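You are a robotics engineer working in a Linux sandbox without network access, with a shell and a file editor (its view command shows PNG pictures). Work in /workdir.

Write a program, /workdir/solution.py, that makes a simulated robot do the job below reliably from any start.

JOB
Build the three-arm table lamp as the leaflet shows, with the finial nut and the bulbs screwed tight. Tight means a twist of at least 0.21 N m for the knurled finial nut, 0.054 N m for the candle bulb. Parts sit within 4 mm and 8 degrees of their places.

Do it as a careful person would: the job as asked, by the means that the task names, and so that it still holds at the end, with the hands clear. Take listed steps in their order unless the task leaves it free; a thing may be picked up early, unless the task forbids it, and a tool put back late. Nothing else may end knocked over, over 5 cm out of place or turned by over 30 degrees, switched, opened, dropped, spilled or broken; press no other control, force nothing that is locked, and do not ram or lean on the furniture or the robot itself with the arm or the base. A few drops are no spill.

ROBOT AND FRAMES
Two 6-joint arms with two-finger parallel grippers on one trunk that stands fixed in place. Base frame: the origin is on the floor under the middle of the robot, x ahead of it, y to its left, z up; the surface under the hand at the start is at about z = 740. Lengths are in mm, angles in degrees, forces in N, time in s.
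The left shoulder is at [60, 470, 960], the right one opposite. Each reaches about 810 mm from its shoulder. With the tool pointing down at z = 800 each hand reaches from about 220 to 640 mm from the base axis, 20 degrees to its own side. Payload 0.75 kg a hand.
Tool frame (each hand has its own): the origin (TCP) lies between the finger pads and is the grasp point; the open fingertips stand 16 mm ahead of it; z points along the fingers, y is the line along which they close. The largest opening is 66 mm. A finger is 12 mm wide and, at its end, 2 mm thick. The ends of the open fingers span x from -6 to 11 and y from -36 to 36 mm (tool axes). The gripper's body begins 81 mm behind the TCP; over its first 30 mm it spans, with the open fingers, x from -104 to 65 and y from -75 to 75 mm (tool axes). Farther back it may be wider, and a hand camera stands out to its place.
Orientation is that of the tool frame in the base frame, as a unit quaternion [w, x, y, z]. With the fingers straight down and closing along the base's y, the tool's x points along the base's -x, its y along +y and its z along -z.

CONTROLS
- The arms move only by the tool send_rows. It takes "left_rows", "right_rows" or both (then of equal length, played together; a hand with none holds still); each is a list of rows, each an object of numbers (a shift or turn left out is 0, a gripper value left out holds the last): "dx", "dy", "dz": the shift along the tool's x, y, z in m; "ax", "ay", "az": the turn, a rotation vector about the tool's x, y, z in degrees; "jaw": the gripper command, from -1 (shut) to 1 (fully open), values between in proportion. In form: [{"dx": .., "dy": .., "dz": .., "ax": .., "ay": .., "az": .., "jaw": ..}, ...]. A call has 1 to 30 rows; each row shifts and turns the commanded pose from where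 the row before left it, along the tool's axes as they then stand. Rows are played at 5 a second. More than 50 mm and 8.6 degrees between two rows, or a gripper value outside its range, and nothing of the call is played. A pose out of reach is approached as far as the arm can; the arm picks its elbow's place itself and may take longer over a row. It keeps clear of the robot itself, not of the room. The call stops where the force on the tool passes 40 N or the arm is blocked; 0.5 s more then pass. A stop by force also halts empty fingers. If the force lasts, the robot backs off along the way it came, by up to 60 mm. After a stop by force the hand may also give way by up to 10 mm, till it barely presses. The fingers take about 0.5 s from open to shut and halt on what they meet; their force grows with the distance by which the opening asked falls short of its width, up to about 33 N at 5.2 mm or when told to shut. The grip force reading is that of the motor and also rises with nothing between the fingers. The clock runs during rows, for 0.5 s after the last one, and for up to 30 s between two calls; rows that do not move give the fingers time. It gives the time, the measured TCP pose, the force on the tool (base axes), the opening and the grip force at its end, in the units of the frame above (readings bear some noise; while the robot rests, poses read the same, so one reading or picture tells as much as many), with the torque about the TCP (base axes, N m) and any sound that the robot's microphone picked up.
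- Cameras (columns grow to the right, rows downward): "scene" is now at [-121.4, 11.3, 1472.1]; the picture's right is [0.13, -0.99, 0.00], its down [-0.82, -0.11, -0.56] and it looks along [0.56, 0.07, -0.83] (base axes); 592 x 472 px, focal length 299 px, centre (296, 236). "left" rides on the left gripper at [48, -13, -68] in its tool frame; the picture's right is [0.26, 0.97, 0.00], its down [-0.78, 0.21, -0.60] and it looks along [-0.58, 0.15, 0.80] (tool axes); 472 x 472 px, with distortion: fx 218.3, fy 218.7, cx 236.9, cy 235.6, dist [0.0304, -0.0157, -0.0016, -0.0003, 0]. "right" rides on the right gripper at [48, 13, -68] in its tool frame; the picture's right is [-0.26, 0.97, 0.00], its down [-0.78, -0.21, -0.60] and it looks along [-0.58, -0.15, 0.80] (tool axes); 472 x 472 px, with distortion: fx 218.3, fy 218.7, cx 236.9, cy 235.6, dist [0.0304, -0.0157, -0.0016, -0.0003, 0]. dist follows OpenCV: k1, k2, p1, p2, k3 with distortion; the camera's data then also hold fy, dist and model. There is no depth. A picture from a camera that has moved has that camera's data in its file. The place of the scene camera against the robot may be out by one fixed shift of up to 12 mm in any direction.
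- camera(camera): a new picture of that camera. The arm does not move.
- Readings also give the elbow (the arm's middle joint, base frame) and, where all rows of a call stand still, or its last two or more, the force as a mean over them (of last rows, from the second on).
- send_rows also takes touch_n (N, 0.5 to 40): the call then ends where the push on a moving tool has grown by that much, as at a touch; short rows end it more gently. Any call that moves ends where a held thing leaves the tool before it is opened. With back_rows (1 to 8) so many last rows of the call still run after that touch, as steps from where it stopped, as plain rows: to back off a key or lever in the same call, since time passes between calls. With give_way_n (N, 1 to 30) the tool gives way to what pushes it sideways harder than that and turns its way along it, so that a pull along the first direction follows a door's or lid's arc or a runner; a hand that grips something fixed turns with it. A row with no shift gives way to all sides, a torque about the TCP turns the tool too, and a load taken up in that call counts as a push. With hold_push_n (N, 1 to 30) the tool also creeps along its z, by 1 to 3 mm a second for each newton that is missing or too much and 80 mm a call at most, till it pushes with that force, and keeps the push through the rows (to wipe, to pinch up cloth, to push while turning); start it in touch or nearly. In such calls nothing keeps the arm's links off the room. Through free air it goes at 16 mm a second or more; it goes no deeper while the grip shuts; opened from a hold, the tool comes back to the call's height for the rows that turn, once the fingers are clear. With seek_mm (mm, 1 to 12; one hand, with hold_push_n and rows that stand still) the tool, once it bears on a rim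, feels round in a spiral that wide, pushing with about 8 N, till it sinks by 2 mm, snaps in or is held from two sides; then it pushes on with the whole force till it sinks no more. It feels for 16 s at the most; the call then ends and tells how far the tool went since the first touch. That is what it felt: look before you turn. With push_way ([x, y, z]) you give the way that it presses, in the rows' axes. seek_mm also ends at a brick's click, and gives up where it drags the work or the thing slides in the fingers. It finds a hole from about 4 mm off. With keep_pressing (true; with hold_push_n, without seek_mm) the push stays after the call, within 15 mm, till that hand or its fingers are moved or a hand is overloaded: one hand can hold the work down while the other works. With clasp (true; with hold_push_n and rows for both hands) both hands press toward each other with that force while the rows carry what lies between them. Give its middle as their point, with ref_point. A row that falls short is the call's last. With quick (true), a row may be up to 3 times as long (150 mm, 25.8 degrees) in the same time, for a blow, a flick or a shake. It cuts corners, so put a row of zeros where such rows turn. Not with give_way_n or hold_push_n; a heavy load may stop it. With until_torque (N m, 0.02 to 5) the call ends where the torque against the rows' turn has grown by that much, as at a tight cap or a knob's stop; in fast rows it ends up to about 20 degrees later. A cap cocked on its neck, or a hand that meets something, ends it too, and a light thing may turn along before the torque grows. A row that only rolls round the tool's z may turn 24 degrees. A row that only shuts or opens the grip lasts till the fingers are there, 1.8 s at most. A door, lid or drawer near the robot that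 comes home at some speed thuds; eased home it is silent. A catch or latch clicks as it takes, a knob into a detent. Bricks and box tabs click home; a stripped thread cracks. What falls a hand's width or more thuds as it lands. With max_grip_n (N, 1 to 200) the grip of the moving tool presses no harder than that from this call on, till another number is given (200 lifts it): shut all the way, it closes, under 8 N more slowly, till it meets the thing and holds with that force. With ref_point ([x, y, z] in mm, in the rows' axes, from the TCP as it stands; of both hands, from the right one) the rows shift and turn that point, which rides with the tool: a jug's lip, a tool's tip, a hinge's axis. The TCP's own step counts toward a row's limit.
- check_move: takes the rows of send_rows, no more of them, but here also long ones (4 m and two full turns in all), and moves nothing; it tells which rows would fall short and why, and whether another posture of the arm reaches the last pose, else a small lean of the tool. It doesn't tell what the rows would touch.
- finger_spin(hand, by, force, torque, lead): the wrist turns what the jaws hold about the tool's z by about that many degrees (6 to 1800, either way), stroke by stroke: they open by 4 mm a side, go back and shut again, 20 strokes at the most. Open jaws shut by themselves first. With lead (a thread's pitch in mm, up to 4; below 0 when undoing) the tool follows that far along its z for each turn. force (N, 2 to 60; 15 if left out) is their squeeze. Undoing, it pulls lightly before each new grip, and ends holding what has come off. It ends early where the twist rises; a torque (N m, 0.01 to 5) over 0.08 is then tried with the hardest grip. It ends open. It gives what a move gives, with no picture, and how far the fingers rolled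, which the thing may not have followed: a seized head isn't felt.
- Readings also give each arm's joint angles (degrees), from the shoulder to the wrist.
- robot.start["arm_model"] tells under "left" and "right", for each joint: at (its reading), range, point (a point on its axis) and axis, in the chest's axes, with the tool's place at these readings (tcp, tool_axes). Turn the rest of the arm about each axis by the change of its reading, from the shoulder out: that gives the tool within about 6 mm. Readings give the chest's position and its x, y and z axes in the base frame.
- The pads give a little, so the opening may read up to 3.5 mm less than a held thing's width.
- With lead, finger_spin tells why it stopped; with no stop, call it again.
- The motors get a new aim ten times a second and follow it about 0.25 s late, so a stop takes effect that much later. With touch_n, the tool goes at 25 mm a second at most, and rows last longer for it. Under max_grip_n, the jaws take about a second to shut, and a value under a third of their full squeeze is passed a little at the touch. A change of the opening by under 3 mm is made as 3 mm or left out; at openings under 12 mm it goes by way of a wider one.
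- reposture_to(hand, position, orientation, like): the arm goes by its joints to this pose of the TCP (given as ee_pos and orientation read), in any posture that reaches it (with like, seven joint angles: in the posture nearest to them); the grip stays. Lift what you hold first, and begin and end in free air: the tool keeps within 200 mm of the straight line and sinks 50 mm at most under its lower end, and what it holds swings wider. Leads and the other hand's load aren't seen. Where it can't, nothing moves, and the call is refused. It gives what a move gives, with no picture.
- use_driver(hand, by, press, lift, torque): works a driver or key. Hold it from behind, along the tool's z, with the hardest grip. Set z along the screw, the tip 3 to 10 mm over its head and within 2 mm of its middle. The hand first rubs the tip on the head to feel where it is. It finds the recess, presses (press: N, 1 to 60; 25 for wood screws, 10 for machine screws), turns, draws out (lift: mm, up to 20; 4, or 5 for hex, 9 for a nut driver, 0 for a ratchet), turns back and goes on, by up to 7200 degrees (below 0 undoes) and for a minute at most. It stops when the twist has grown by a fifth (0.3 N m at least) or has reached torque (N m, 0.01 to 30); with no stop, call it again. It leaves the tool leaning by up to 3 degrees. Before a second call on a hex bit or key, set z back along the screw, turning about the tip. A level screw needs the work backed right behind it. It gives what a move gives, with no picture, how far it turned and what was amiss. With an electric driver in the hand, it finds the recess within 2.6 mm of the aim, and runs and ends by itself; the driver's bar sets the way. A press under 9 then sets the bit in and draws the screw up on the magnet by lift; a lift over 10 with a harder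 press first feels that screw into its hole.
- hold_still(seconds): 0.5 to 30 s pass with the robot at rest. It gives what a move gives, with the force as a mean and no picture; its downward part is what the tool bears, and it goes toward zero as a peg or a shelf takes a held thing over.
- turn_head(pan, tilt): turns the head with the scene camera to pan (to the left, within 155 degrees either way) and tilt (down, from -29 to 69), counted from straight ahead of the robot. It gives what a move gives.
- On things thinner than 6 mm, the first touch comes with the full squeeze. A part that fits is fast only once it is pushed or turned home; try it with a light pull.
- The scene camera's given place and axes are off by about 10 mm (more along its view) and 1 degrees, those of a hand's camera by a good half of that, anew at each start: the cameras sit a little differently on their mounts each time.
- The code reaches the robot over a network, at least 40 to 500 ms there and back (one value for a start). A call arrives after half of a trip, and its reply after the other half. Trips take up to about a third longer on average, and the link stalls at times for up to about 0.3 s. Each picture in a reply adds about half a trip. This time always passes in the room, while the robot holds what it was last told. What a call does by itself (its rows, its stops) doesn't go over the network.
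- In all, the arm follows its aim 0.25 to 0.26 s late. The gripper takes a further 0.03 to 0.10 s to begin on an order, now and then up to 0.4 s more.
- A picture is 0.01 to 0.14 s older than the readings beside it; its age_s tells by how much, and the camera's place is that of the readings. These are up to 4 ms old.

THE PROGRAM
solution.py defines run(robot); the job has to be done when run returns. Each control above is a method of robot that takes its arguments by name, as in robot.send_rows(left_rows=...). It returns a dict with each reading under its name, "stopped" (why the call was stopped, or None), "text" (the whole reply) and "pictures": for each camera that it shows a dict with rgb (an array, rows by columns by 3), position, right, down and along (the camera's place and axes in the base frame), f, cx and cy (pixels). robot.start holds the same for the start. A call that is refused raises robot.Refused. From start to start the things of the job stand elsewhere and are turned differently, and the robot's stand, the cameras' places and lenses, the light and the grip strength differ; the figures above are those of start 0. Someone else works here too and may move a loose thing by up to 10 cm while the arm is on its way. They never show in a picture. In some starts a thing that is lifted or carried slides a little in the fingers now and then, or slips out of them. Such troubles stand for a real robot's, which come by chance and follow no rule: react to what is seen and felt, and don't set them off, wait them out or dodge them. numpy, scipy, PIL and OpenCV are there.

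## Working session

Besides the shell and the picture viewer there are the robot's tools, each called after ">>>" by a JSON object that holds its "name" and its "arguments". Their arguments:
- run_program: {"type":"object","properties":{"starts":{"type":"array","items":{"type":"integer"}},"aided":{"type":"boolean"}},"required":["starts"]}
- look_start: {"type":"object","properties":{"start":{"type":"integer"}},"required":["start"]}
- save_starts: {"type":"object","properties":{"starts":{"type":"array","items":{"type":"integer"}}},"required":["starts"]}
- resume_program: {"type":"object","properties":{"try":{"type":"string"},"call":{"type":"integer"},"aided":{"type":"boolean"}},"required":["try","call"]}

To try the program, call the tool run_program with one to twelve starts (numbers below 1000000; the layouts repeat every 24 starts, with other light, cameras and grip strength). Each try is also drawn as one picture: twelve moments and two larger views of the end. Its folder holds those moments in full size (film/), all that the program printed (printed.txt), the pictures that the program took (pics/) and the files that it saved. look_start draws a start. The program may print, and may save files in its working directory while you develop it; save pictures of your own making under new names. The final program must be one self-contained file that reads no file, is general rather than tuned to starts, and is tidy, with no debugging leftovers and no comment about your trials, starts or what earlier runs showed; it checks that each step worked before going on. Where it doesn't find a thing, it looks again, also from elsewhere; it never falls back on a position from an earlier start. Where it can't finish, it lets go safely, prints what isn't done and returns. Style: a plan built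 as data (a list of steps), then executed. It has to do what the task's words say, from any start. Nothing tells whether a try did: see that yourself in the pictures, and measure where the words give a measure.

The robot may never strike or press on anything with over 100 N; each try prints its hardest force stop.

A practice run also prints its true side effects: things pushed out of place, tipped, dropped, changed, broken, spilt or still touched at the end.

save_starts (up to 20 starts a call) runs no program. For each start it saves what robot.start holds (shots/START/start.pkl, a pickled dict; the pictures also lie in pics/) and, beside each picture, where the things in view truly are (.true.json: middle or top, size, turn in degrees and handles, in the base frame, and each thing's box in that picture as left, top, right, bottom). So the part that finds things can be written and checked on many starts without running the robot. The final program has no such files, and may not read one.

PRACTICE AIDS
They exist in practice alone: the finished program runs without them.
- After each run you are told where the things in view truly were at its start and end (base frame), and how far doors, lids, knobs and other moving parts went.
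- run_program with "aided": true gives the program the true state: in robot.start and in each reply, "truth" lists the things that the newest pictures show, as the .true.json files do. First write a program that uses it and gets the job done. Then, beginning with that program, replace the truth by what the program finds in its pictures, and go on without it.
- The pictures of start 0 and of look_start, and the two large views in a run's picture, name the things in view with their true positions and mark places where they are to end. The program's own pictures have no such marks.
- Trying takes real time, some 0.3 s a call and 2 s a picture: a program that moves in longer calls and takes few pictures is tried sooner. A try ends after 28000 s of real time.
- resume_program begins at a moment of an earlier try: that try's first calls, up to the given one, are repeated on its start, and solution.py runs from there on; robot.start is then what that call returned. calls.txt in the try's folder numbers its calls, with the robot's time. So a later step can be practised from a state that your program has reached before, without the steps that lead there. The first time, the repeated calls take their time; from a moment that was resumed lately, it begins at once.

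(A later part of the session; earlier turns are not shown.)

```bash
cd /workdir/dev; cat src/40_fit* src/42_find* src/45_room*
```

```text
# ------------------------------------------------------------------ measuring parts in pictures

@dataclass
class Lines:
    """Points on the lines of some parts that should show in one view."""
    view: View
    points: np.ndarray
    normals: np.ndarray     # across the lines, in the picture
    stuff: np.ndarray       # before and beyond each line


def hidden(eye, points, shape, pose):
    """Which of the points a shape hides from the eye."""
    ways, to_middle = points - eye, carried(pose, shape.middle) - eye
    behind = length(np.cross(unit(ways), to_middle)) < shape.reach
    if behind.any():
        back = inverse(pose)
        behind[behind] = shape.meets(carried(back, eye), carried(back, points[behind]))[1] < length(ways[behind]) - 1
    return behind


def sight(view, placed, others, spacing=2.5):
    """The lines that a view should show of the placed shapes, which the others may hide."""
    found = []
    for shape, pose in placed:
        eye = carried(inverse(pose), view.eye)
        points, across, stuff = shape.edges(eye, spacing * max(length(eye - shape.middle) / view.focal[0], 1))
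        found.append((carried(pose, points), across @ pose[:3, :3].T, stuff, np.full(len(points), len(found))))
    points, across, stuff, owner = map(np.concatenate, zip(*found))
    pixels = view.pixels(points)
    along = unit(view.pixels(points + 0.5 * np.cross(across, unit(points - view.eye))) - pixels)
    normals = along[:, ::-1] * [1, -1]
    normals *= np.sign(np.sum(normals * (view.pixels(points + 0.5 * across) - pixels), 1))[:, None]
    shown = view.shows(pixels, length(points - view.eye))
    for k, (shape, pose) in enumerate([*placed, *others]):
        at_risk = shown & (owner != k)
        shown[at_risk] = ~hidden(view.eye, points[at_risk], shape, pose)
    return Lines(view, points[shown], normals[shown], stuff[shown])


def find_edges(lines, pixels, reach):
    """Searches across each line: the offsets of the edges met, in pixels, and how well each fits the line."""
    offsets = np.arange(-reach - 2.0, reach + 2.1, 0.5)
    across = pixels[:, None] + offsets[:, None] * lines.normals[:, None]
    along = lines.normals[:, None, ::-1] * [1, -1]
    strips = [lines.view.colours(across + side * along) for side in (-1, 0, 1)]
    middle = sum(strips) / 3
    rise = length(middle[:, 5:-3] - middle[:, 3:-5])
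    sideways = length(strips[2] - strips[0])[:, 4:-4] / 2
    before, at, after = rise[:, :-2], rise[:, 1:-1], rise[:, 2:]
    peak = (at > before) & (at >= after)
    places = offsets[5:-5] + 0.25 * np.where(peak, (after - before) / np.maximum(2 * at - before - after, 1e-6), 0)
    worth = peak * ramp(at, 2, 9) * ramp(sideways[:, 1:-1] / (at + 1e-6), 0.9, 0.45) * (0.75 + 0.25 * ramp(at, 9, 40))
    fits = stuff_map(middle)
    for side, (own, far) in enumerate([(slice(2, -8), slice(8, -2)), (slice(8, -2), slice(2, -8))]):
        stuff, border = lines.stuff[:, side], lines.stuff[:, :1] != lines.stuff[:, 1:]
        match = fits[stuff, np.arange(len(pixels))]
        worth *= np.where(stuff[:, None] == NOTHING, 1, np.where(
            border, (0.3 + 0.7 * match[:, own]) * (1 - 0.5 * match[:, far]), 0.7 + 0.3 * match[:, own]))
    return places, worth


@dataclass
class Fit:
    step: np.ndarray        # from where the parts were thought to be to where they are seen, along the given axes
    motion: np.ndarray      # the same in the room
    support: float = 0.0    # the share of their lines that were met by fitting edges
    latest: float = 0.0     # the same in the last picture alone
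    lines: int = 0          # how many points of their lines should show


SWELL, SHAKE = 0.45, 0.3     # how far outlines may seem swollen, in pixels, and earlier pictures be out of place, in mm


def fit(parts, views, axes, spread, others=(), reaches=(5, 2.5, 1.2), leap=np.zeros(6)):
    """Moves parts as one till their lines lie on edges in the pictures, the last picture above all.

    They may be off by `spread` along and about the `axes`, after a first leap.
    `reaches` tells how far, in pixels, each round searches.
    """
    spread = np.r_[np.maximum(spread, 1e-3), SWELL, [SHAKE] * (3 * len(views) - 3), [1e-3] * 3]
    prior = np.r_[leap, np.zeros(len(spread) - 6)]
    unknown, back, nudges = prior.copy(), inverse(axes), 0.05 * np.vstack([np.zeros(6), np.eye(6)])
    others, sighted = [(part.shape, part.pose) for part in others], None
    for reach in reaches:
        motion = axes @ from_step(unknown[:6]) @ back
        if sighted is None or length(to_step(back @ inverse(sighted) @ motion @ axes)) > 2.5:
            sighted, placed = motion, [(part.shape, motion @ part.pose) for part in parts]
            seen = [(7 + 3 * k, sight(view, placed, others)) for k, view in enumerate(views)]
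        found = []
        for k, lines in seen:
            if len(lines.points) > 3:
                nudged = axes @ shift(unknown[k:k + 3]) @ from_step(unknown[:6] + nudges) @ back
                pixels = lines.view.pixels(carried(nudged @ inverse(sighted), lines.points))
                slopes = np.zeros((len(lines.points), len(spread)))
                slopes[:, :6] = np.sum((pixels[1:] - pixels[0]) * lines.normals, -1).T / 0.05
                slopes[:, 6], slopes[:, k:k + 3] = (lines.stuff == NOTHING) @ [-1, 1], slopes[:, :3]
                edges = find_edges(lines, pixels[0] + unknown[6] * slopes[:, 6:7] * lines.normals, reach + 1.5)
                found.append((slopes, *edges, np.where(np.diff(lines.stuff), 1, 0.4)))
        if not found:
            return Fit(np.zeros(6), np.eye(4))
        slopes, places, worth, weights = map(np.vstack, zip(*found))
        change = np.zeros(len(spread))
        for width in np.geomspace(reach, max(0.45, reach / 3.5), 6):
            miss = places - (slopes @ change)[:, None]
            pull = worth * np.exp(-0.5 * (miss / width) ** 2)
            pull /= (pull.sum(1, keepdims=True) + 0.25) * (2.4 * width) ** 2
            information = slopes.T @ (slopes * pull.sum(1, keepdims=True)) + np.diag(spread ** -2.0)
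            change += np.linalg.solve(information, slopes.T @ (pull * miss).sum(1) - (unknown + change - prior) / spread ** 2)
        unknown += change
    met = (worth * np.exp(-0.5 * ((places - (slopes @ change)[:, None]) / 0.8) ** 2)).max(1)
    support = np.average(met, weights=weights[:, 0]) * ramp(len(met), 10, 40)
    last = len(found[-1][0])
    latest = np.average(met[-last:], weights=weights[-last:, 0]) if last > 25 else support
    return Fit(unknown[:6], axes @ from_step(unknown[:6]) @ back, support, latest, len(met))


class Tracing:
    """The edges that one picture showed of a held part.  It stands in for the part when later pictures are fitted."""

    def __init__(self, part, view, others):
        self.part, self.shape, self.middle, self.reach = part, self, part.shape.middle, part.shape.reach
        lines = sight(view, [(part.shape, part.pose)], [(other.shape, other.pose) for other in others], 1.2)
        pixels = view.pixels(lines.points)
        places, worth = find_edges(lines, pixels, 2.5)
        worth = worth * np.exp(-0.5 * (places / 1.2) ** 2)
        pixels = pixels + np.take_along_axis(places, worth.argmax(1)[:, None], 1) * lines.normals
        rays, back, plain = view.rays(pixels), inverse(part.pose), worth.max(1) > 0.3
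        points = carried(back, view.eye + rays * length(lines.points - view.eye)[:, None])
        across = unit(view.rays(pixels + lines.normals) - rays) @ back[:3, :3].T
        self.lines = points[plain], across[plain], np.full((plain.sum(), 2), NOTHING)
        self.support = 1.0
        self.support = max(self.kept(view), 0.05)

    @property
    def pose(self):
        return self.part.pose

    def edges(self, eye, spacing):
        return self.lines

    def kept(self, view):
        """The share of the edges that a picture shows in the same place."""
        return fit([self], [view], self.pose, np.full(6, 0.1), reaches=[1.2]).support / self.support


def leaps_along(*spans):
    """Leaps on a grid; each span is one of the six ways to move, and the amounts to try."""
    ways, amounts = zip(*spans)
    return np.array(list(itertools.product(*amounts))) @ np.eye(6)[list(ways)]


def best_fit(parts, views, axes, spread, others, leaps, enough):
    """Fits the parts where they should be, and also after each of the leaps if that isn't borne out well enough."""
    best = fit(parts, views, axes, spread, others, (7, 4, 2, 1.2))
    if best.support < enough and best.lines > 25:
        tried = [fit(parts, views[-1:], axes, 1.5 * np.array(spread), others, (9, 4, 2), leap) for leap in leaps]
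        other = fit(parts, views, axes, spread, others, (4, 2, 1.2), max(tried, key=lambda found: found.support).step)
        if other.support > best.support + 0.05:
            return other
    return best


# ------------------------------------------------------------------ finding things

def looks(views, points):
    """How much each place of a table of points looks like each stuff, over the pictures that show it."""
    total, weights = np.zeros((STUFFS,) + points.shape[:-1], np.float32), np.full(points.shape[:-1], 0.05, np.float32)
    for view in views:
        pixels = view.pixels(points)
        weight = view.shows(pixels) * np.minimum(300 / length(points - view.eye), 2).astype(np.float32) ** 3
        rows = np.flatnonzero(weight.any(1))
        if len(rows):
            total[:, rows] += weight[rows] * stuff_map(view.colours(pixels[rows]))
            weights += weight
    return total / weights


def grid_over(low, high, step, height=0.0):
    x, y = np.meshgrid(*[np.arange(low[k], high[k], step) for k in (X, Y)], indexing="ij")
    return np.stack([x, y, np.full(x.shape, height)], -1)


class Mat:
    """The felt board that lies on the table."""

    BORDER = 8.0

    def __init__(self, views):
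        grid = grid_over(*WORK_SPACE, 4, MAT_TOP)
        patches, _ = ndimage.label(ndimage.binary_opening(looks(views, grid)[FELT] > 0.45))
        felt = grid[patches == np.bincount(patches[patches > 0]).argmax()]
        middle, size, turn = cv2.minAreaRect(felt[:, :2].astype(np.float32))
        self.frame, self.half = inverse(shift(*middle, 0) @ spin(Z, turn)), np.array(size) / 2 + 2 + self.BORDER

    def depth(self, points):
        """How far inside its edge the points lie."""
        return (self.half - np.abs(points @ self.frame[:2, :3].T + self.frame[:2, 3])).min(-1)

    def floor(self, points):
        return np.where(self.depth(points) > 0, MAT_TOP, TABLE_TOP)

    def afloat(self, part):
        """How far a loose part is above what it should rest on."""
        if part.kind == "arm" and not part.fallen:
            return part.pose[Z, 3] - RACK_TOP
        return (part.skin[:, Z] - self.floor(part.skin)).min()


class Volume:
    """The colours of the space over a patch of the table."""

    STEP, LAYERS = 5.0, 20

    def __init__(self, views, mat, low, high):
        self.views, self.mat, self.ground = views, mat, grid_over(low, high, self.STEP)
        self.ground[..., Z] = ndimage.uniform_filter(mat.floor(self.ground), 7)
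        self.heights = (np.arange(self.LAYERS) + 0.5) * self.STEP
        self.looks = np.stack([looks(views, self.ground + UP * height) for height in self.heights], 1)

    def likeness(self, shape, pose):
        """How well the shape, at this pose over each place of the ground, agrees with the colours."""
        size = int(shape.reach / self.STEP) + 4
        kernels = np.zeros((STUFFS, self.LAYERS, 2 * size + 1, 2 * size + 1), np.float32)
        for body in shape.bodies:
            cells = np.round(carried(pose, body.skin(2.5)) / self.STEP + [size, size, -0.5]).astype(int)
            cells = cells[(cells[:, Z] >= 0) & (cells[:, Z] < self.LAYERS)]
            np.add.at(kernels[body.stuff], (cells[:, Z], cells[:, X], cells[:, Y]), float(body.stuff != NOTHING))
        kernels /= kernels.sum()
        shadow = ndimage.binary_dilation(ndimage.binary_fill_holes(kernels.any((0, 1))))
        round_it = kernels.any((0, 2, 3))[:, None, None] & ndimage.binary_dilation(shadow, iterations=2) & ~shadow
        kernels[shape.stuff] -= 0.9 * round_it / round_it.sum()
        return sum(cv2.filter2D(self.looks[stuff, layer], -1, kernels[stuff, layer])
                   for stuff, layer in np.argwhere(kernels.any((2, 3))))

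    def guesses(self, kind, tilt, free):
        """For each likely place of a part that rests at this tilt, the poses worth trying."""
        poses, fallen = spin(Z, np.arange(0, 360, 15)) @ resting(kind, tilt), kind == "arm" and tilt != 0
        if kind == "arm" and not fallen:
            poses[:, Z, 3] = RACK_TOP - MAT_TOP
        upright = tilt % 180 == 0 and kind != "arm"
        likeness = np.array([self.likeness(SHAPES[kind], pose) for pose in (poses[:1] if upright else poses)])
        best = likeness.max(0)
        peaks = np.argwhere((best == ndimage.maximum_filter(best, 7)) & (best > 0.1) & free)
        others = [0, 2, 4, 6] if kind == "hub" else [0] if upright or kind == "arm" and not fallen else range(0, 24, 3)
        for i, j in sorted(peaks, key=lambda peak: -best[tuple(peak)])[:12 if upright else COUNTS[kind] + 3]:
            yield [Part(kind, shift(self.ground[i, j]) @ poses[(likeness[:, i, j].argmax() + k) % 24], fallen=fallen) for k in others]

    def find(self, kinds, known, taken, rounds):
        """Looks for parts of the listed kinds, away from the known parts and from points that are taken."""
        found = []
        for round_ in rounds:
            missing = Counter(kinds) - Counter(part.kind for part in found)
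            there, tried = known + found, []
            solid = cKDTree(np.vstack([taken] + [part.skin[::3] for part in there]))
            free = np.isinf(solid.query(self.ground + 12 * UP, distance_upper_bound=5)[0])
            for kind, tilt in [(kind, tilt) for kind in missing for tilt in round_.get(kind, ())]:
                for poses in self.guesses(kind, tilt, free):
                    poses = [guess for guess in poses if not any(guess.overlaps(other) for other in there)]
                    if poses:
                        part = max(poses, key=lambda guess: self.settle(guess, there, 4, (9, 5, 2.5)))
                        tried.append((self.settle(part, there, 7, (4, 2, 1.2)) - 0.02 * (tilt != 0), part))
            for support, part in sorted(tried, key=lambda pair: -pair[0]):
                part.support = support
                if support > 0.3 and missing[part.kind] and not any(part.overlaps(other) for other in found):
                    missing[part.kind] -= 1
                    found.append(part)
        return found

    def cloths(self, parts):
        """Points on the low heaps of cloth beside the mat."""
        heaps = ndimage.binary_opening((self.looks[CLOTH, 2] > 0.7) & (self.mat.depth(self.ground) < 0), iterations=2)
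        points = (self.ground + UP * np.minimum(ndimage.distance_transform_edt(heaps) * 4, 45)[..., None])[heaps]
        return points[cKDTree(np.vstack([part.skin for part in parts])).query(points)[0] > 15]

    def settle(self, part, others, count, reaches):
        """Fits a part whose place is roughly known; returns how well the pictures bear it out."""
        found = fit([part], nearest_views(self.views, part.middle, count), shift(part.middle), loose_spread(part), others, reaches)
        part.move(found.motion)
        return found.support * ramp(abs(self.mat.afloat(part)), 14, 4)


FINDING = [dict(foot=[0], arm=[0], bead=[0]),
           dict(stem=[0], hub=[0], cover=[0], nut=[0], pan=[0], sleeve=[0], bulb=[72, 100], shade=[0, 88]), RESTS]


def leaflet_points(views, spots):
    """The upright leaflet as a sheet of points, from the spots printed on it."""
    spots = spots[(spots[:, Z] > MAT_TOP + 15) & (spots[:, X] > 400) & (spots[:, X] < 1000) & (np.abs(spots[:, Y]) < 450)]
    trios = spots[np.random.default_rng(0).integers(len(spots), size=(300, 3))]
    normals = unit(np.cross(trios[:, 1] - trios[:, 0], trios[:, 2] - trios[:, 0]) + 1e-6)
    agree = np.abs(np.einsum("nkd,nd->nk", spots - trios[:, :1], normals)) < 3
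    printed = spots[agree[(agree.sum(1) * (np.abs(normals[:, Z]) < 0.6)).argmax()]]
    middle = printed.mean(0)
    normal = np.linalg.svd(printed - middle, full_matrices=False)[2][2]
    across = unit(np.cross(UP, normal))
    axes = np.array([across, np.cross(normal, across)])
    sheet = grid_over([-450, -400], [450, ((printed - middle) @ axes[1]).max() + 45], 5)[..., :2] @ axes + middle
    sheet = sheet[:, sheet[:, :, Z].mean(0) > MAT_TOP]
    strips, _ = ndimage.label(np.median(looks(views, sheet[:, 2:12])[WHITE], 1) > 0.8)
    paper = np.flatnonzero(np.isin(strips, np.flatnonzero(np.bincount(strips)[1:] > 8) + 1))
    return sheet[paper.min():paper.max() + 1].reshape(-1, 3)


def nearest_views(views, point, count):
    shown = [view for view in views if view.shows(view.pixels(point), length(point - view.eye))]
    return sorted(shown, key=lambda view: length(view.eye - point))[:count]


def loose_spread(part):
    """How far a loose part may be from a rough guess."""
    standing = abs(part.pose[Z, Z]) > 0.9
    tilt = dict(arm=1, shade=7).get(part.kind, 0) if standing else 7
    return np.array([5, 5, 2.5, tilt, tilt, 12])


# ------------------------------------------------------------------ keeping clear of things

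def corners_of(low, high):
    return np.array(list(itertools.product(*zip(low, high))), float)


# The hand behind its fingers, as boxes in the tool frame: rail, body, camera and the housing opposite it.
HAND_BOXES = np.array([[(-30, -75, -112), (30, 75, -80)], [(-36, -33, -200), (36, 33, -80)],
                       [(30, -28, -92), (65, 28, -63)], [(-115, -26, -150), (-36, 26, -80)]], float)
HAND_CORNERS = np.vstack([corners_of(*box) for box in HAND_BOXES])
FINGER_CORNERS = np.vstack([corners_of((x0, y0, z), (x1, y1, z)) for z, x0, x1, y0, y1 in FINGER])
FINGER_PLANES = np.unique(ConvexHull(FINGER_CORNERS).equations.round(4), axis=0).astype(np.float32)
BODY_ALLOWANCE, LINK_RADIUS = 2.0, 45.0


def hand_gap(local, opening):
    """How far points of the tool frame are from the hand, at least."""
    local = local.astype(np.float32)
    mirrored = np.stack([local[..., X], np.abs(local[..., Y]) - opening / 2, local[..., Z]])
    gap = (np.tensordot(FINGER_PLANES[:, :3], mirrored, 1).T + FINGER_PLANES[:, 3]).T.max(0)
    for low, high in HAND_BOXES.astype(np.float32):
        beyond = [np.maximum(low[k] - local[..., k], local[..., k] - high[k]) for k in range(3)]
        gap = np.minimum(gap, np.maximum.reduce(beyond) - BODY_ALLOWANCE)
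    return gap


def hand_corners(opening):
    finger = FINGER_CORNERS + [0, opening / 2, 0]
    return np.vstack([finger, finger * [1, -1, 1], HAND_CORNERS + [0, 0, BODY_ALLOWANCE]])


class Obstacles:
    """Points that a hand has to keep away from, sorted into cells."""

    CELL, FAR = 14.0, 30.0

    def __init__(self, points, headroom):
        self.headroom, self.tree = headroom, cKDTree(points)
        cells = np.floor(points / self.CELL).astype(int)
        keys = (cells - cells.min(0)) @ [1, 1000, 1000000]
        order = np.argsort(keys, kind="stable")
        _, first, counts = np.unique(keys[order], return_index=True, return_counts=True)
        self.centres = (cells[order[first]] + 0.5) * self.CELL
        self.members = points[order[first[:, None] + (np.arange(28) / 28 * counts[:, None]).astype(int)]]

    def gap(self, arm, joints, opening, load=None, enough=FAR):
        """The smallest gap at each of these postures, up to what is enough.  The load is points in the tool frame."""
        _, elbow, wrist, tool = (arm.stand(arm.errors) @ link for link in arm.links(joints + arm.errors[:6]))
        corners = carried(tool, hand_corners(opening))
        gaps = np.minimum(self.headroom(corners).min(1), enough)
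        reach = enough + self.CELL * 0.87
        near = np.flatnonzero(((self.centres > corners.min((0, 1)) - reach) & (self.centres < corners.max((0, 1)) + reach)).all(1))
        back = inverse(tool)
        posture, cell = np.nonzero(hand_gap(carried(back, self.centres[near]), opening) < reach)
        if len(cell):
            np.minimum.at(gaps, posture, hand_gap(carried(back[posture], self.members[near[cell]]), opening).min(1))
        forearm = np.linspace(elbow[:, :3, 3], wrist[:, :3, 3], 8, axis=1)
        gaps = np.minimum(gaps, self.tree.query(forearm, distance_upper_bound=enough + LINK_RADIUS)[0].min(1) - LINK_RADIUS)
        if load is not None:
            points = carried(tool, load)
            gaps = np.minimum(gaps, self.headroom(points).min(1))
            gaps = np.minimum(gaps, self.tree.query(points, distance_upper_bound=enough)[0].min(1) - 2)
        return gaps


def effort(joints, others):
    """About how far, in mm, the hand sweeps between two postures."""
    return length((joints - others) * [8, 8, 6, 2.5, 3.5, 1.5])


def stops_between(arm, ends):
    """Postures that a way between two others might go through: above each end, nearer the shoulder, and high up."""
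    poses = arm.tool(ends)
    inward = unit((arm.shoulder - poses[:, :3, 3]) * [1, 1, 0])
    stops = [arm.joints_for(shift(inward * back + UP * lift) @ poses)
             for lift, back in itertools.product((0, 35, 80, 140, 200), (0, 50, 120, 200)) if lift or back]
    for step in np.random.default_rng(0).normal([0, 0, 90, 0, 0, 0], [45, 45, 35, 15, 15, 10], (25, 6)):
        stops.append(arm.joints_for(shift(poses[:, :3, 3]) @ from_step(step) @ shift(-poses[:, :3, 3]) @ poses))
    for turn, stretch in itertools.product(np.linspace(*np.sort(ends[:, 0]) + [-12, 12], 5), (-25, -5, 15)):
        stops.append([[turn, stretch, 85 - stretch, *ends[:, 3:].mean(0)], [turn, stretch, 85 - stretch, 0, 80, 0]])
    stops = np.vstack(stops)
    return stops[~np.isnan(stops).any(1)]


def plan_route(arm, start, goal, gap_at, margin=16.0):
    """The corners of a way between two postures on which `gap_at` stays above the margin, or else a smaller one."""
    nodes, known = np.array([start, goal]), {}
    at_ends = np.maximum(gap_at(nodes), -3)

    def free(i, j):
        if (i, j) not in known:
            span = effort(nodes[i], nodes[j])
            along = np.linspace(0, span, int(span / 18) + 3)[1:-1]
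            needed = np.full(len(along), margin)
            for end, index, distance in ((0, i, along), (1, j, span - along)):
                if index == end:
                    needed = np.minimum(needed, at_ends[end] - 1.5 + 0.08 * distance)
            way = nodes[i] + np.outer(along / max(span, 1e-6), nodes[j] - nodes[i])
            known[i, j] = i == j or all((gap_at(way[k::3]) >= needed[k::3]).all() for k in range(min(3, len(way))))
        return known[i, j]

    if free(0, 1):
        return nodes[1:]
    stops = stops_between(arm, nodes)
    nodes = np.vstack([nodes, stops[gap_at(stops) >= margin + 3]])
    costs = effort(nodes[2:, None], nodes[2:]) + effort(start, nodes[2:])[:, None] + effort(goal, nodes[2:])
    for i, j in np.column_stack(np.unravel_index(np.argsort(costs, None), costs.shape)) + 2:
        if len(known) > 300:
            break
        if known.get((j, 1), True) and free(0, i) and free(j, 1) and free(i, j):
            return nodes[[i, j, 1]]
    if margin > 5:
        return plan_route(arm, start, goal, gap_at, margin / 2)
    raise Trouble("there is no free way for the arm")


class Room:
    """What stands on the table."""

    def __init__(self, mat, parts, fixed):
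        self.mat, self.parts, self.fixed = mat, parts, fixed

    def headroom(self, points):
        """How far the points are from the table, the mat, the robot's platform and its mast."""
        x, y, z = np.moveaxis(points, -1, 0)
        return np.minimum.reduce([z - self.mat.floor(points), np.maximum(x - 170, z - 860), np.maximum(x - 80, abs(y) - 260)])

    def family(self, part):
        """A part with all that is mounted on it."""
        return [part] + [kin for other in self.parts if other.host is part for kin in self.family(other)]

    def of_kind(self, kind):
        return [part for part in self.parts if part.kind == kind]

    def besides(self, parts):
        return [part for part in self.parts if part not in parts and (part.kind == "foot" or not part.lost)]

    def points(self, without=()):
        return np.vstack([self.fixed] + [part.skin for part in self.besides(without)])

    def obstacles(self, without=()):
        return Obstacles(self.points(without), self.headroom)
```

```bash
cd /workdir/dev; cat src/50_hand* src/55_grasp*
```

```text
# ------------------------------------------------------------------ moving a hand

FULL_OPENING = 66.0
ROW_GRAIN = np.array([0.1, 0.1, 0.1, 0.01, 0.01, 0.01])     # the robot rounds its rows
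JITTER = np.diag([0.07, 0.09, 0.08, 0.1, 0.1, 0.15]) ** 2 + np.outer(*[[0, 0, 0.2, 0, -0.2, 0]] * 2)   # of a stop


class Hand:
    """Drives one arm.  Its joints sag and stick, so each is aimed a little beyond where it should go."""

    def __init__(self, robot, side):
        self.robot, self.side, self.arm = robot, side, Arm(side)
        self.read(robot.start)
        self.aim = self.motors.copy()
        self.trim = np.zeros(6)                      # from the tool's reading to the camera's, which is finer
        self.way = np.zeros(6)                       # the way each joint last went
        self.lag = np.r_[np.zeros(6), np.ones(6)]    # each joint's sag, and its friction over the usual one
        self.doubt = np.diag([0.5] * 6 + [0.25] * 6) ** 2
        self.view = None                             # its camera's newest picture
        self.load = self.tracing = None              # the part it holds, and how the camera saw it in the fingers
        self.way_out = None                          # where it can back off to from a tight place

    def read(self, reply):
        w, *vector = reply[self.side + "_orientation"]
        T = shift(reply[self.side + "_ee_pos"])
        T[:3, :3] = Rotation.from_quat([*vector, w]).as_matrix()
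        self.motors = self.arm.backward(T)
        self.opening = reply[self.side + "_gripper_width"]
        self.twist = np.array(reply[self.side + "_torque"]) @ T[:3, Z]

    @property
    def joints(self):
        return self.motors + self.trim

    @property
    def pose(self):
        return self.arm.tool(self.joints)

    @property
    def camera(self):
        return self.arm.camera(self.joints, self.arm.errors)

    def trailing(self, joints):
        """The matrix that turns `lag` into how far the joints trail their aims.  The shoulder's grows with stretch."""
        stretch = length((self.arm.links(joints)[2][:3, 3] - self.arm.shoulder)[:2])
        return np.c_[np.eye(6), np.diag(self.way * [0.08, 0.0017 * stretch, 0.3, 0.1, 0.15, 0.15])]

    def learn(self):
        """Learns from how far the joints trail at a stop in free air."""
        trailing = self.trailing(self.joints)
        gain = self.doubt @ trailing.T @ inverse(trailing @ self.doubt @ trailing.T + JITTER)
        self.lag += gain @ np.clip(self.aim - self.motors - trailing @ self.lag, -1.5, 1.5)
        self.doubt -= gain @ trailing @ self.doubt

    def unsettle(self, degrees):
        self.doubt += np.diag([degrees] * 6 + [degrees / 10] * 6) ** 2

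    def look(self):
        picture = self.robot.camera(camera=self.side)["pictures"][self.side]
        camera = shift(picture["position"])
        camera[:3, :3] = Rotation.from_matrix(np.array([picture[key] for key in ("right", "down", "along")]).T).as_matrix()
        self.trim = self.arm.backward(camera @ inverse(self.arm.given_mount)) - self.motors
        self.view = View(self.arm, picture, self.joints, self.opening)
        return self.view

    def send(self, aims, opening=None, **options):
        """Plays one row for each set of joint aims, and sets the fingers during the last ones."""
        commands, rows = [self.arm.forward(self.aim)], []
        for pose in self.arm.forward(aims):
            step = np.round(to_step(inverse(commands[-1]) @ pose) / ROW_GRAIN) * ROW_GRAIN
            commands.append(commands[-1] @ from_step(step))
            rows.append(dict(zip(("dx", "dy", "dz", "ax", "ay", "az"), map(float, [*step[:3] / 1000, *step[3:]]))))
        if opening is not None:
            rows[max(len(rows) - 4, 0)]["jaw"] = float(min(opening / FULL_OPENING * 2 - 1, 1))
        for first in range(0, len(rows), 30):
            try:
                reply = self.robot.send_rows(**{self.side + "_rows": rows[first:first + 30]}, **options)
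            except self.robot.Refused as refusal:
                raise Trouble(f"a move was refused: {refusal}") from refusal
            self.read(reply)
            if reply["stopped"]:
                self.aim = self.motors.copy()
                raise Trouble(f"the {self.side} hand was stopped: {reply['stopped']}")
            self.aim = self.arm.backward(commands[:first + 31][-1])

    def follow(self, path, speed=1.0, free=True, opening=None):
        """Goes along a list of joint angles, gently at both ends.  What it misses in free air, it learns from."""
        if np.isnan(path).any():
            raise Trouble(f"the {self.side} hand can't reach there")
        path = np.vstack([self.joints, path])
        poses = self.arm.forward(path)
        steps = to_step(inverse(poses[:-1]) @ poses[1:])
        cost = np.maximum(length(steps[:, :3]) / 34, length(steps[:, 3:]) / 7) / speed + 1e-6
        reach = np.r_[0, np.cumsum(cost)]
        count = int(reach[-1]) + 4
        pace = np.minimum(1, np.minimum(np.arange(1, count + 1) / 2, np.arange(count, 0, -1) ** 2 / 12))
        marks = np.cumsum(pace) / pace.sum() * reach[-1]
        rows = np.stack([np.interp(marks, reach, column) for column in path.T], 1)
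        here, aims = path[0], []
        for row, ahead in zip([path[0], *rows], [rows[2], *rows[1:], rows[-1]]):
            self.way = np.where(np.abs(ahead - here) > 0.015, np.sign(ahead - here), self.way)
            here = np.where((row - here) * self.way > 0, row, here)
            aims.append(here - self.trim + self.trailing(here) @ self.lag)
        self.unsettle(min(0.025 + 0.03 * reach[-1] * speed, 0.4))
        self.send(np.array(aims + aims[-1:]), opening)
        if free:
            self.learn()

    def trace(self, poses, speed=0.4, free=True):
        self.follow(self.arm.joints_for(poses), speed, free)

    def glide(self, T, speed=0.4, free=True):
        """Goes straight to a pose."""
        step = to_step(inverse(self.pose) @ T)
        count = int(max(length(step[:3]) / 5, length(step[3:]) / 2)) + 1
        self.trace(self.pose @ from_step(np.outer(np.arange(1, count + 1) / count, step)), speed, free)

    def settle(self, T):
        """Goes to a pose close by, and corrects what it misses."""
        for _ in range(3):
            if length((self.pose - T)[:3, 3]) > 1.2:
                self.glide(T, 0.2, free=False)

    def twirl(self, centre, degrees, rise=0.0, speed=0.8, free=False):
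        """Turns about the upright line through a point, rising by so much."""
        shares = np.linspace(0, 1, int(abs(degrees) / 4) + 2)[1:]
        self.trace(shift(0, 0, rise * shares) @ turned_about(centre, degrees * shares) @ self.pose, speed, free)

    def swing(self, corners, opening=None):
        """Goes by the joints through a list of postures."""
        legs = [np.linspace(a, b, 20)[1:] for a, b in zip([self.joints, *corners], corners)]
        self.follow(np.vstack(legs), opening=opening)

    def open(self, opening):
        self.unsettle(0.08)
        self.send(np.tile(self.aim, (3, 1)), opening)

    def shut(self, force):
        self.unsettle(0.08)
        self.send(np.tile(self.aim, (3, 1)), 0, max_grip_n=force)


# ------------------------------------------------------------------ choosing grasps

@dataclass(frozen=True)
class Grip:
    """The fingers take a part at this height on its axis, with their tips so far beyond."""
    height: float
    depth: float
    width: float
    force: float = 200.0
    give: float = 4.0       # how far the arm may press on where the part is held up, without turning it in the fingers
    base: tuple = (0, 0, 0)     # where that axis begins


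GRIPS = dict(stem=Grip(18, 10, 40, give=3), bead=Grip(15, 9, 39.5, give=2.3), hub=Grip(16, 8, 54.8),
             arm=Grip(0, 0, 11), cover=Grip(5, 3.3, 47), nut=Grip(4.9, 3.3, 28), pan=Grip(7, 3.8, 58.4),
             sleeve=Grip(20, 6, 29, 22), bulb=Grip(35, 5.5, 33.5, 16), shade=Grip(46, 8, 54.6, 22),
             socket=Grip(21, 6, 20, base=(SOCKET, 0, 10)))
FINGERTIP = np.array([3.3, 0, 16.3])
GAZE = np.array([-0.6, 0, 0.8])     # the way a hand's camera looks
SPINS = np.arange(0, 360, 10)


def grip_on(part):
    return GRIPS["socket" if part.fallen else part.kind]


@functools.cache
def grasps_with(grip):
    """The tool's poses in a part's frame: a row for each lean of the hand, a column for each turn about the part."""
    leans = np.arange(-135, 136, 7.5)
    if grip is GRIPS["arm"]:
        leans, flips = np.repeat(np.arange(-15, 41, 5), 2), np.tile([0, 180], 12)
        grasps = shift(1.5, 0, 0.3 + 0.085 * np.abs(leans)) @ spin(Y, leans) @ spin(Z, flips) @ spin(X, 180) @ shift(-FINGERTIP)
        return grasps[hand_gap(carried(inverse(grasps), SHAPES["arm"].skin), FULL_OPENING).min(1) > 3, None]
    lowest = 1.6 + grip.depth * np.cos(np.radians(leans)) + 5 * np.abs(np.sin(np.radians(leans)))
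    leans, heights = leans[lowest < grip.height + 3], np.maximum(grip.height, lowest)[lowest < grip.height + 3]
    grasps = shift(0, 0, heights) @ spin(Y, leans) @ spin(X, 180) @ shift(UP * grip.depth - FINGERTIP)
    return shift(grip.base) @ spin(Z, SPINS) @ grasps[:, None]


def grasps_of(part):
    return grasps_with(grip_on(part))


@dataclass
class Goal:
    """Where a part is to go."""
    host: Part
    seat: np.ndarray
    entry: float = 0.0      # how far above its seat it meets the host
    period: float = 10.0    # it may be turned about its axis by any multiple of this
    turn: float = 0.0       # how far it is screwed on before it is let go

    @property
    def pose(self):
        return self.seat if self.host is None else self.host.pose @ self.seat

    def tool(self, part, height, aim=(0, 0, 0)):
        """The tool's pose at which it holds the part so high above here."""
        return shift(aim) @ raised(self.pose, height) @ inverse(part.seat)

    def offset(self, part):
        """From here to the part."""
        return (part.pose - self.pose)[:3, 3]


def raised(T, height):
    return shift(0, 0, height) @ T


def backed(T, distance):
    return T @ shift(0, 0, -np.asarray(distance, float))


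def withdrawn(T, hand):
    """Off an upright part that a hand has gripped from above, leaning toward its shoulder to stay within reach."""
    tips, lean = carried(T, FINGERTIP), 15 * unit(np.cross(UP, hand.arm.shoulder - T[..., :3, 3]))
    return from_step(np.concatenate([tips, lean], -1)) @ shift(-tips) @ backed(T, 55)


def taking(T, lift=45):
    """The poses by which a hand takes a part at T, and how much closer than usual it may come to things in each."""
    return [(backed(T, 65), 0), (backed(T, 30), 0), (raised(T, 5), 0), (T, 5), (raised(T, lift / 2), 0), (raised(T, lift), 0)]


def giving(T, goal):
    """The same for putting it down."""
    poses = [(raised(T, height), 0) for height in (goal.entry + 32, goal.entry + 6, goal.entry / 2 + 5, 5)] + [(T, 5)]
    if goal.turn:
        turns = np.linspace(0, goal.turn, int(abs(goal.turn) / 25) + 2)[1:]
        poses += [(turned_about(goal.pose[:3, 3], turn) @ T, 5) for turn in turns]
    return poses + [(backed(poses[-1][0], distance), 0) for distance in (20, 50)]


def strain(joints):
    """How awkward postures are: a stretched elbow, a straight wrist, a joint near its end."""
    near_end = np.maximum(0, 12 - np.minimum(joints - JOINT_RANGE[0], JOINT_RANGE[1] - joints))
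    return np.nan_to_num(near_end @ [0.5, 0.5, 1.2, 0.5, 1.2, 0.4], nan=np.inf)


class Ways:
    """What it costs each hand to go through a row of poses, for a table of grasps."""

    def __init__(self, hands, stops, width, obstacles, lean_cost, shunned, blind_cost=0):
        poses, self.slack = np.stack([pose for pose, _ in stops], -3), np.array([slack for _, slack in stops])
        dislike = lean_cost * angle_between(poses[..., 0, :3, Z], -UP)
        dislike += blind_cost * ramp(angle_between(poses[..., 0, :3, :3] @ GAZE, -UP), 62, 92)
        for T in shunned:
            alike = (length(poses[..., :3, 3] - T[:3, 3]) < 20) & (np.sum(poses[..., :3, :3] * T[:3, :3], (-1, -2)) > 2.8)
            dislike += 12 * alike.any(-1)
        self.width, self.obstacles, self.known = width, obstacles, {}
        self.joints = {hand: hand.arm.joints_for(poses) for hand in hands}
        self.least = {}
        for hand, joints in self.joints.items():
            jumps = np.abs(np.diff(joints, axis=-2)).max((-1, -2)) > 50
            self.least[hand] = np.where(jumps, np.inf, strain(joints).max(-1) + dislike)

    def costs(self, hand, row):
        """The cost of each grasp in a row of the table, and the opening that suits it."""
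        if (hand, row) not in self.known:
            costs, openings = np.full(self.least[hand].shape[1], np.inf), np.zeros(self.least[hand].shape[1])
            worth_trying = np.isfinite(self.least[hand][row])
            for room, extra in ((8, 0), (4, 7)):
                if worth_trying.any():
                    joints, opening = self.joints[hand][row, worth_trying], min(self.width + 2 * room, FULL_OPENING)
                    gaps = self.obstacles.gap(hand.arm, joints.reshape(-1, 6), opening, enough=10)
                    gaps = (gaps.reshape(joints.shape[:2]) + self.slack).min(1)
                    tight = np.where(gaps > -1, 0.6 * np.maximum(0, 9 - gaps) ** 2, np.inf)
                    tried = self.least[hand][row, worth_trying] + tight + extra
                    openings[np.flatnonzero(worth_trying)[tried < costs[worth_trying]]] = opening
                    costs[worth_trying] = np.minimum(costs[worth_trying], tried)
                    worth_trying[worth_trying] = (tight > 7) & (opening - 8 > self.width)
            self.known[hand, row] = costs, openings
        return self.known[hand, row]


@dataclass
class Transfer:
    """How a hand takes a part and puts it down."""
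    cost: float = np.inf
    hand: Hand = None
    grasp: np.ndarray = None
    spin: float = 0.0       # the part's turn about its axis at the goal
    openings: tuple = ()


def best_transfer(grasps, take, give, period, ceiling=np.inf):
    """The cheapest grasp that serves at both ends.  Without a way to take the part, it is in the hand already."""
    spins = SPINS[:grasps.shape[1]]
    mismatch = np.where((spins - spins[:, None]) % period == 0, 0, np.inf)
    rows = [(least.min() + (take.least[hand][row].min() if take else 0), hand, row)
            for hand in give.least for row, least in enumerate(give.least[hand])]
    best = Transfer(ceiling)
    for least, hand, row in sorted(rows, key=lambda entry: entry[0]):
        if least >= best.cost:
            break
        first, first_opening = take.costs(hand, row) if take else (np.where(spins == 0, 0, np.inf), 0 * spins)
        if first.min() < best.cost:
            last, last_opening = give.costs(hand, row)
            total = first[:, None] + last + mismatch
            a, b = np.unravel_index(total.argmin(), total.shape)
            if total[a, b] < best.cost:
                best = Transfer(total[a, b], hand, grasps[row, a], spins[b] - spins[a], (first_opening[a], last_opening[b]))
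    return best if best.hand else Transfer()
```

```bash
cd /workdir/dev; cat src/60_planner*
```

```text
# ------------------------------------------------------------------ planning

# For each part: what it is mounted on, where it sits there, and how far above that it meets its host.
MOUNTS = dict(stem=("foot", (0, 0, 36), 124), bead=("foot", (0, 0, 72), 88), hub=("foot", (0, 0, 102), 58),
              arm=("hub", (HOLE, 0, 27), 20.8), cover=("foot", (0, 0, 136), 24), nut=("foot", (0, 0, 158), 2),
              pan=("arm", (SOCKET, 0, 10), 34), sleeve=("arm", (SOCKET, 0, 13.4), 30.6),
              bulb=("arm", (SOCKET, 0, 39.3), 4.7), shade=("arm", (SOCKET, 0, 13.4), 87))
THIRDS, FACINGS = np.array([0, 120, 240]), np.arange(0, 120, 5)
FOOT_RADIUS, LAMP_RADIUS = 66.0, 116.0
EASY_TRANSFER, STOPOVER_COST = 40.0, 25.0


def excess(value, easy, limit):
    """A cost that begins where a value is no longer easy, and is 10 at its limit."""
    return 10 * np.maximum(0, (value - easy) / (limit - easy)) ** 3


def level_distance(points, others):
    """From each of the points to the nearest of the others, as seen from above."""
    return cKDTree(others[:, :2]).query(points[..., :2])[0]


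def girth(part):
    return length((part.skin - part.middle)[:, :2]).max()


class Planner:
    """Chooses hands, grasps and places.  It moves nothing."""

    def __init__(self, room, hands):
        self.room, self.hands = room, hands
        self.foot = room.of_kind("foot")[0]
        self.shunned = []       # tool poses at which something went wrong

    def spans(self, points):
        """How far the points are from each hand's shoulder, as seen from above."""
        return length((points[..., None, :] - [hand.arm.shoulder for hand in self.hands])[..., :2])

    def nearest_hand(self, point):
        return self.hands[self.spans(point).argmin()]

    def loose(self):
        return [part for part in self.room.besides([self.foot]) if part.host is None]

    # Where the lamp is built.

    def facing_costs(self, sites):
        """For each site and each bearing of the lamp's arms, how hard the sockets are to reach."""
        spans = self.spans(sites[..., None, None, :] + (HOLE + SOCKET) * spin(Z, FACINGS[:, None] + THIRDS)[..., :3, X])
        return (excess(spans.min(-1), 500, 548) + 0.2 * excess(spans.max(-1), 640, 760) + 0.002 * spans.min(-1)).sum(-1)

    def lane(self, sites):
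        return np.linspace(self.foot.pose[:3, 3], sites, 12, axis=-2)

    def blocks(self, part, sites, radius):
        """Whether a part is in the foot's lane to each site, or within a radius of the site."""
        gaps = length((self.lane(sites) - part.middle)[..., :2]) - girth(part)
        return (gaps.min(-1) < FOOT_RADIUS + 8) | (gaps[..., -1] < radius)

    def site(self):
        """Where the foot should stand for a hand to reach the nut and each bulb from straight above."""
        sites = grid_over((320, -260), (600, 260), 6, MAT_TOP).reshape(-1, 3)
        sites = sites[self.room.mat.depth(sites) > 35]
        spans, low = self.spans(sites), self.room.fixed[self.room.fixed[:, Z] < MAT_TOP + 60]
        costs = (self.facing_costs(sites).min(-1) + excess(spans.min(-1), 500, 548) + excess(spans[:, 1], 540, 620)
                 + excess(-self.room.mat.depth(sites), -FOOT_RADIUS - 5, -42)
                 + excess(-level_distance(self.lane(sites), low).min(-1), -FOOT_RADIUS - 30, -FOOT_RADIUS - 8)
                 + 0.01 * length(sites - self.foot.pose[:3, 3])
                 + sum(1.5 * self.blocks(part, sites, LAMP_RADIUS) for part in self.loose() if part.kind != "arm"))
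        return sites[costs.argmin()]

    def built_at(self, site):
        """Points on the lamp as it will stand at the site with its arms."""
        poses = dict(foot=shift(site) @ spin(Z, FACINGS[self.facing_costs(site).argmin(), None]))
        for kind in ("hub", "nut", "arm", "pan"):
            host, seat, _ = MOUNTS[kind]
            poses[kind] = poses[host] @ spin(Z, THIRDS if kind == "arm" else 0) @ shift(seat)
        return np.vstack([points for kind in poses for points in carried(poses[kind], SHAPES[kind].skin)])

    def later_points(self, part, site):
        """What will stand round a part once the lamp has its arms."""
        gone = [part, *self.room.family(self.foot), *self.room.of_kind("arm"), *self.room.of_kind("hub")]
        return np.vstack([self.room.points(gone), self.built_at(site)])

    def later_cost(self, part, pose, site):
        """How hard it will be to take the part from this pose then."""
        hands = [self.nearest_hand(site)] if part.kind == "nut" else self.hands
        ways = self.ways_to_take(part, pose, Obstacles(self.later_points(part, site), self.room.headroom), hands, part.kind == "nut")
        return best_transfer(grasps_of(part), ways, ways, 360, 100).cost / 2

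    def in_the_way(self, part, site):
        """Whether a loose part would be hard to take once the lamp has its arms."""
        at_risk = part.kind == "nut" or part.kind not in ("hub", "arm") and self.blocks(part, site, 280)
        return at_risk and self.later_cost(part, part.pose, site) > 15

    def place_aside(self, part, site):
        """A place on the mat where the part is out of the way and easy to take."""
        swept = carried(shift(self.lane(site)), self.foot.shape.skin[::9])
        taken, options = np.vstack([self.room.points([part]), self.built_at(site), *swept]), []
        hands = [self.spans(site).argmin()] if part.kind == "nut" else [0, 1]
        for goal in self.free_places(part, taken, lambda spots: 0.02 * length(spots - site) + 0.01 * length(
                spots - part.middle) + excess(self.spans(spots)[:, hands].min(-1), 510, 610)):
            later = self.later_cost(part, goal.pose, site)
            if later < 14:
                options.append((later + min(self.direct(part, goal).cost, EASY_TRANSFER + STOPOVER_COST), goal))
                if options[-1][0] < 20 or len(options) == 5:
                    break
        if not options:
            raise Trouble(f"no room to set the {part.kind} aside")
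        return min(options, key=lambda option: option[0])[1]

    def nearest_place(self, part):
        """A place on the mat where the hand that holds a part can put it down, well clear of the lamp."""
        taken, hand = self.room.points([part]), self.hands.index(part.host)
        places = self.free_places(part, taken, lambda spots: 0.01 * length(spots - part.middle) + excess(
            self.spans(spots)[:, hand], 460, 600) + excess(-length(spots - self.foot.pose[:3, 3]), -230, -130))
        for goal in places:
            if self.direct(part, goal, EASY_TRANSFER).hand:
                return goal
        raise Trouble(f"no room to put the {part.kind} down")

    def free_places(self, part, taken, dislike):
        """Places on the mat that are clear of the taken points, the better ones first."""
        spots = grid_over((215, -450), (660, 450), 10, MAT_TOP).reshape(-1, 3)
        seats, period = [] if part.kind in ("bulb", "arm") else [np.eye(4)], 360 if part.kind == "arm" else 10
        if part.kind in ("bulb", "arm") or part.pose[Z, Z] < 0.5 and part.kind != "pan":
            for tilt in (72, -72) if part.fallen else [0] if part.kind == "arm" else [90]:
                seats += list(spin(Z, SPINS[::9]) @ resting(part.kind, tilt))
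        radius = length(carried(seats[-1], part.shape.skin)[:, :2]).max()
        room = level_distance(spots, taken[::3]) - radius
        costs = np.where((room > 10) & (self.room.mat.depth(spots) > radius + 6), dislike(spots) + excess(-room, -50, -10), np.inf)
        for _ in range(24):
            if np.isfinite(costs.min()):
                spot = spots[costs.argmin()]
                costs[length(spots - spot) < 35] = np.inf
                yield from (Goal(None, shift(spot) @ seat, period=period) for seat in seats)

    # Where the parts go.

    def mounted(self, kind):
        return [part for part in self.room.family(self.foot) if part.kind == kind]

    def spare(self, kind):
        """The parts of a kind that are still to be mounted, or the one that is in a hand."""
        spare = [part for part in self.room.of_kind(kind) if part not in self.mounted(kind)]
        return [part for part in spare if part.host in self.hands] or spare

    def goals(self, kind):
        """The places on the lamp that may be filled next by a part of this kind."""
        host_kind, seat, entry = MOUNTS[kind]
        hosts, mounted = self.mounted(host_kind), self.mounted(kind)
        if host_kind == "arm":
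            supply = self.nearest_hand(np.mean([part.middle for part in self.spare(kind)], 0))
            free = [arm for arm in hosts if not any(part.host is arm for part in mounted)]
            return [Goal(max(free, key=lambda arm: length(carried(arm.pose, seat) - supply.arm.shoulder)), shift(seat), entry)]
        if kind == "arm":
            return [Goal(hosts[0], spin(Z, turn) @ shift(seat), entry, 360) for turn in THIRDS
                    if all(abs(wrapped(turn - bearing(arm.seat[:3, 3]))) > 60 for arm in mounted)]
        if kind == "hub":
            return [Goal(self.foot, shift(seat) @ spin(Z, self.turn_to_face(self.foot)), entry, 120)]
        return [Goal(self.foot, shift(seat), entry, turn=-220 if kind == "nut" else 0)]

    def turn_to_face(self, part):
        """How far a part on the lamp's rod is from the bearing at which the hands reach all sockets best."""
        costs = self.facing_costs(self.foot.pose[:3, 3])
        return wrapped(FACINGS[costs.argmin()] - bearing(part.pose[:3, X]), 120)

    def choose(self, kind):
        """The easiest of the spare parts of a kind, with its goal and what taking it there costs."""
        return min([(self.direct(part, goal).cost, part, goal) for part in self.spare(kind) for goal in self.goals(kind)],
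                   key=lambda option: option[0])

    def turn_for_arm(self):
        """How far to turn the hub so that the next arm goes in easily."""
        hub, costs = self.mounted("hub")[0], {}
        seat = hub.seat
        for turn in (0, -30, 30, -60, 60, -90, 90, -120, 120):
            if min(costs.values(), default=np.inf) > 18 + abs(turn) / 20:
                hub.seat = seat @ spin(Z, turn)
                costs[turn] = self.choose("arm")[0] + (turn != 0) * (12 + abs(turn) / 20)
        hub.seat = seat
        return min(costs, key=costs.get)

    # How they get there.

    def ways_to_take(self, part, pose, obstacles, hands=None, upright=False):
        return Ways(hands or self.hands, taking(pose @ grasps_of(part)), grip_on(part).width, obstacles,
                    0.9 if upright else 0.08, self.shunned)

    def ways_to_give(self, part, goal, grasps, hands):
        return Ways(hands, giving(goal.pose @ grasps, goal), grip_on(part).width, self.room.obstacles([part]),
                    1.5 if goal.turn else 0.04, self.shunned, 45 if goal.host else 0)

    def direct(self, part, goal, ceiling=np.inf):
        """The best transfer of a part, from the hand or from where it lies, straight to a goal."""
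        if part.host in self.hands:
            grasps = spin(Z, SPINS)[None] @ inverse(part.seat)
            return best_transfer(grasps, None, self.ways_to_give(part, goal, grasps, [part.host]), goal.period, ceiling)
        grasps, take = grasps_of(part), self.ways_to_take(part, part.pose, self.room.obstacles([part]))
        return best_transfer(grasps, take, self.ways_to_give(part, goal, grasps, self.hands), goal.period, ceiling)

    def next_leg(self, part, goal):
        """How to move a part toward a goal, and where to: there, or to a place where it can be taken anew."""
        best, leg = self.direct(part, goal), goal
        if best.cost > EASY_TRANSFER and (part.kind != "arm" or part.fallen):
            grasps, obstacles, total = grasps_of(part), self.room.obstacles([part]), best.cost
            give = self.ways_to_give(part, goal, grasps, self.hands)
            hands = self.spans(part.middle).argmin(), self.spans(goal.pose[:3, 3]).argmin()
            for stop in self.free_places(part, self.room.points([part]), lambda spots: excess(
                    self.spans(spots)[:, hands], 480, 680).sum(1) + 0.01 * length(spots - part.middle)):
                first = self.direct(part, stop, total - STOPOVER_COST)
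                if first.hand:
                    take = self.ways_to_take(part, stop.pose, obstacles)
                    second = best_transfer(grasps, take, give, goal.period, total - STOPOVER_COST - first.cost)
                    if second.hand:
                        best, leg, total = first, stop, first.cost + second.cost + STOPOVER_COST
                if total < STOPOVER_COST + EASY_TRANSFER and leg is not goal:
                    break
        if not best.hand:
            raise Trouble(f"no way to bring the {part.kind} to its place")
        return best, leg

    def handle(self, handles, moved, motions):
        """By which of the handles, and how, a hand can take part of the lamp through a row of motions."""
        obstacles, options = self.room.obstacles(self.room.family(moved)), []
        for part in handles:
            T, width = part.pose @ grasps_of(part), grip_on(part).width
            take = Ways(self.hands, taking(T)[:4], width, self.room.obstacles([part]), 0.08, self.shunned)
            stops = [*(motion @ T for motion in motions[::4]), backed(motions[-1] @ T, 50)]
            move = Ways(self.hands, [(pose, 0) for pose in stops], width, obstacles, 0, [])
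            options.append((part, best_transfer(grasps_of(part), take, move, 360)))
        part, transfer = min(options, key=lambda option: option[1].cost)
        if not transfer.hand:
            raise Trouble(f"no way to move the {moved.kind}")
        return part, transfer

    def stroke(self, part):
        """The best clockwise stroke on an upright part: the hand, the grasp that begins it, and its arc."""
        grasps, obstacles, options = grasps_of(part), self.room.obstacles([part]), []
        grasps = grasps[grasps[:, 0, Z, Z] < -0.85]
        T, counts = shift(part.pose[:3, 3]) @ grasps, np.arange(1, 29)
        runs = (np.arange(len(SPINS))[:, None] - np.r_[0, counts]) % len(SPINS)
        for hand in self.hands:
            ways = Ways([hand], [(T, 7), (withdrawn(T, hand), 0)], grip_on(part).width, obstacles, 0.8, [])
            for row, joints in enumerate(ways.joints[hand][:, :, 0]):
                costs = ways.costs(hand, row)[0][runs]
                smooth = np.abs(np.diff(joints[runs], axis=1)).max(-1) < 40
                costs = np.maximum.accumulate(np.where(smooth, np.maximum(costs[:, 1:], costs[:, :1]), np.inf), 1) + 400 / counts
                first, count = np.unravel_index(costs.argmin(), costs.shape)
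                options.append((costs.min(), hand, grasps[row, first], SPINS[counts[count]]))
        cost, *best = min(options, key=lambda option: option[0])
        if cost > 150:
            raise Trouble(f"no hand can turn the {part.kind}")
        return best

    # Where to look from.

    def viewpoint(self, hand, goal, T):
        """A pose near T from which the camera sees the goal past the held part, and not as it will on the way down."""
        part, view, entry = hand.load, hand.view, carried(goal.pose, UP * goal.entry)
        marks = goal.host.skin[np.argsort(length(goal.host.skin - entry))[:150:3]]
        offsets = np.array(list(itertools.product(range(-44, 45, 22), range(-44, 45, 22), (0, 25))))
        joints = hand.arm.joints_for(shift(offsets) @ T)
        usable = strain(joints) < max(4, strain(hand.arm.joints_for(T)))
        usable[usable] = self.room.obstacles([part]).gap(hand.arm, joints[usable], hand.opening, part.seat_skin) > 12
        eye = carried(T @ inverse(view.tool), view.eye) - entry
        worth = np.minimum(angle_between(eye + offsets, eye - 25 * UP), 28) / 28 - 0.004 * length(offsets)
        for k in np.flatnonzero(usable):
            points = carried(view.tool @ inverse(T), marks - offsets[k])
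            worth[k] += 2 * np.mean(view.shows(view.pixels(points)) & ~hidden(view.eye, points, part.shape, view.tool @ part.seat))
        return shift(offsets[np.where(usable, worth, -1).argmax()]) @ T if usable.any() else T

    def outlooks(self, hand, point, count, distance=150):
        """Postures from which the camera sees a point from different sides."""
        leans = np.arange(-45, 46, 15)[:, None]
        poses = (shift(point) @ spin(Z, SPINS[::3]) @ spin(Y, leans + 180) @ shift(0.45 * distance, 0, -distance)).reshape(-1, 4, 4)
        joints = hand.arm.joints_for(poses)
        joints = joints[strain(joints) < 4]
        if len(joints):
            joints = joints[self.room.obstacles().gap(hand.arm, joints, FULL_OPENING) > 25]
        eyes, chosen = hand.arm.camera(joints, hand.arm.errors)[:, :3, 3], []
        worth = 150 - angle_between(eyes - point, UP)
        for _ in range(min(count, len(joints))):
            chosen.append(np.argmax(worth - 0.08 * effort(joints, joints[chosen[-1]] if chosen else hand.joints)))
            worth = np.minimum(worth, length(eyes - eyes[chosen[-1]]))
        return joints[chosen]
```

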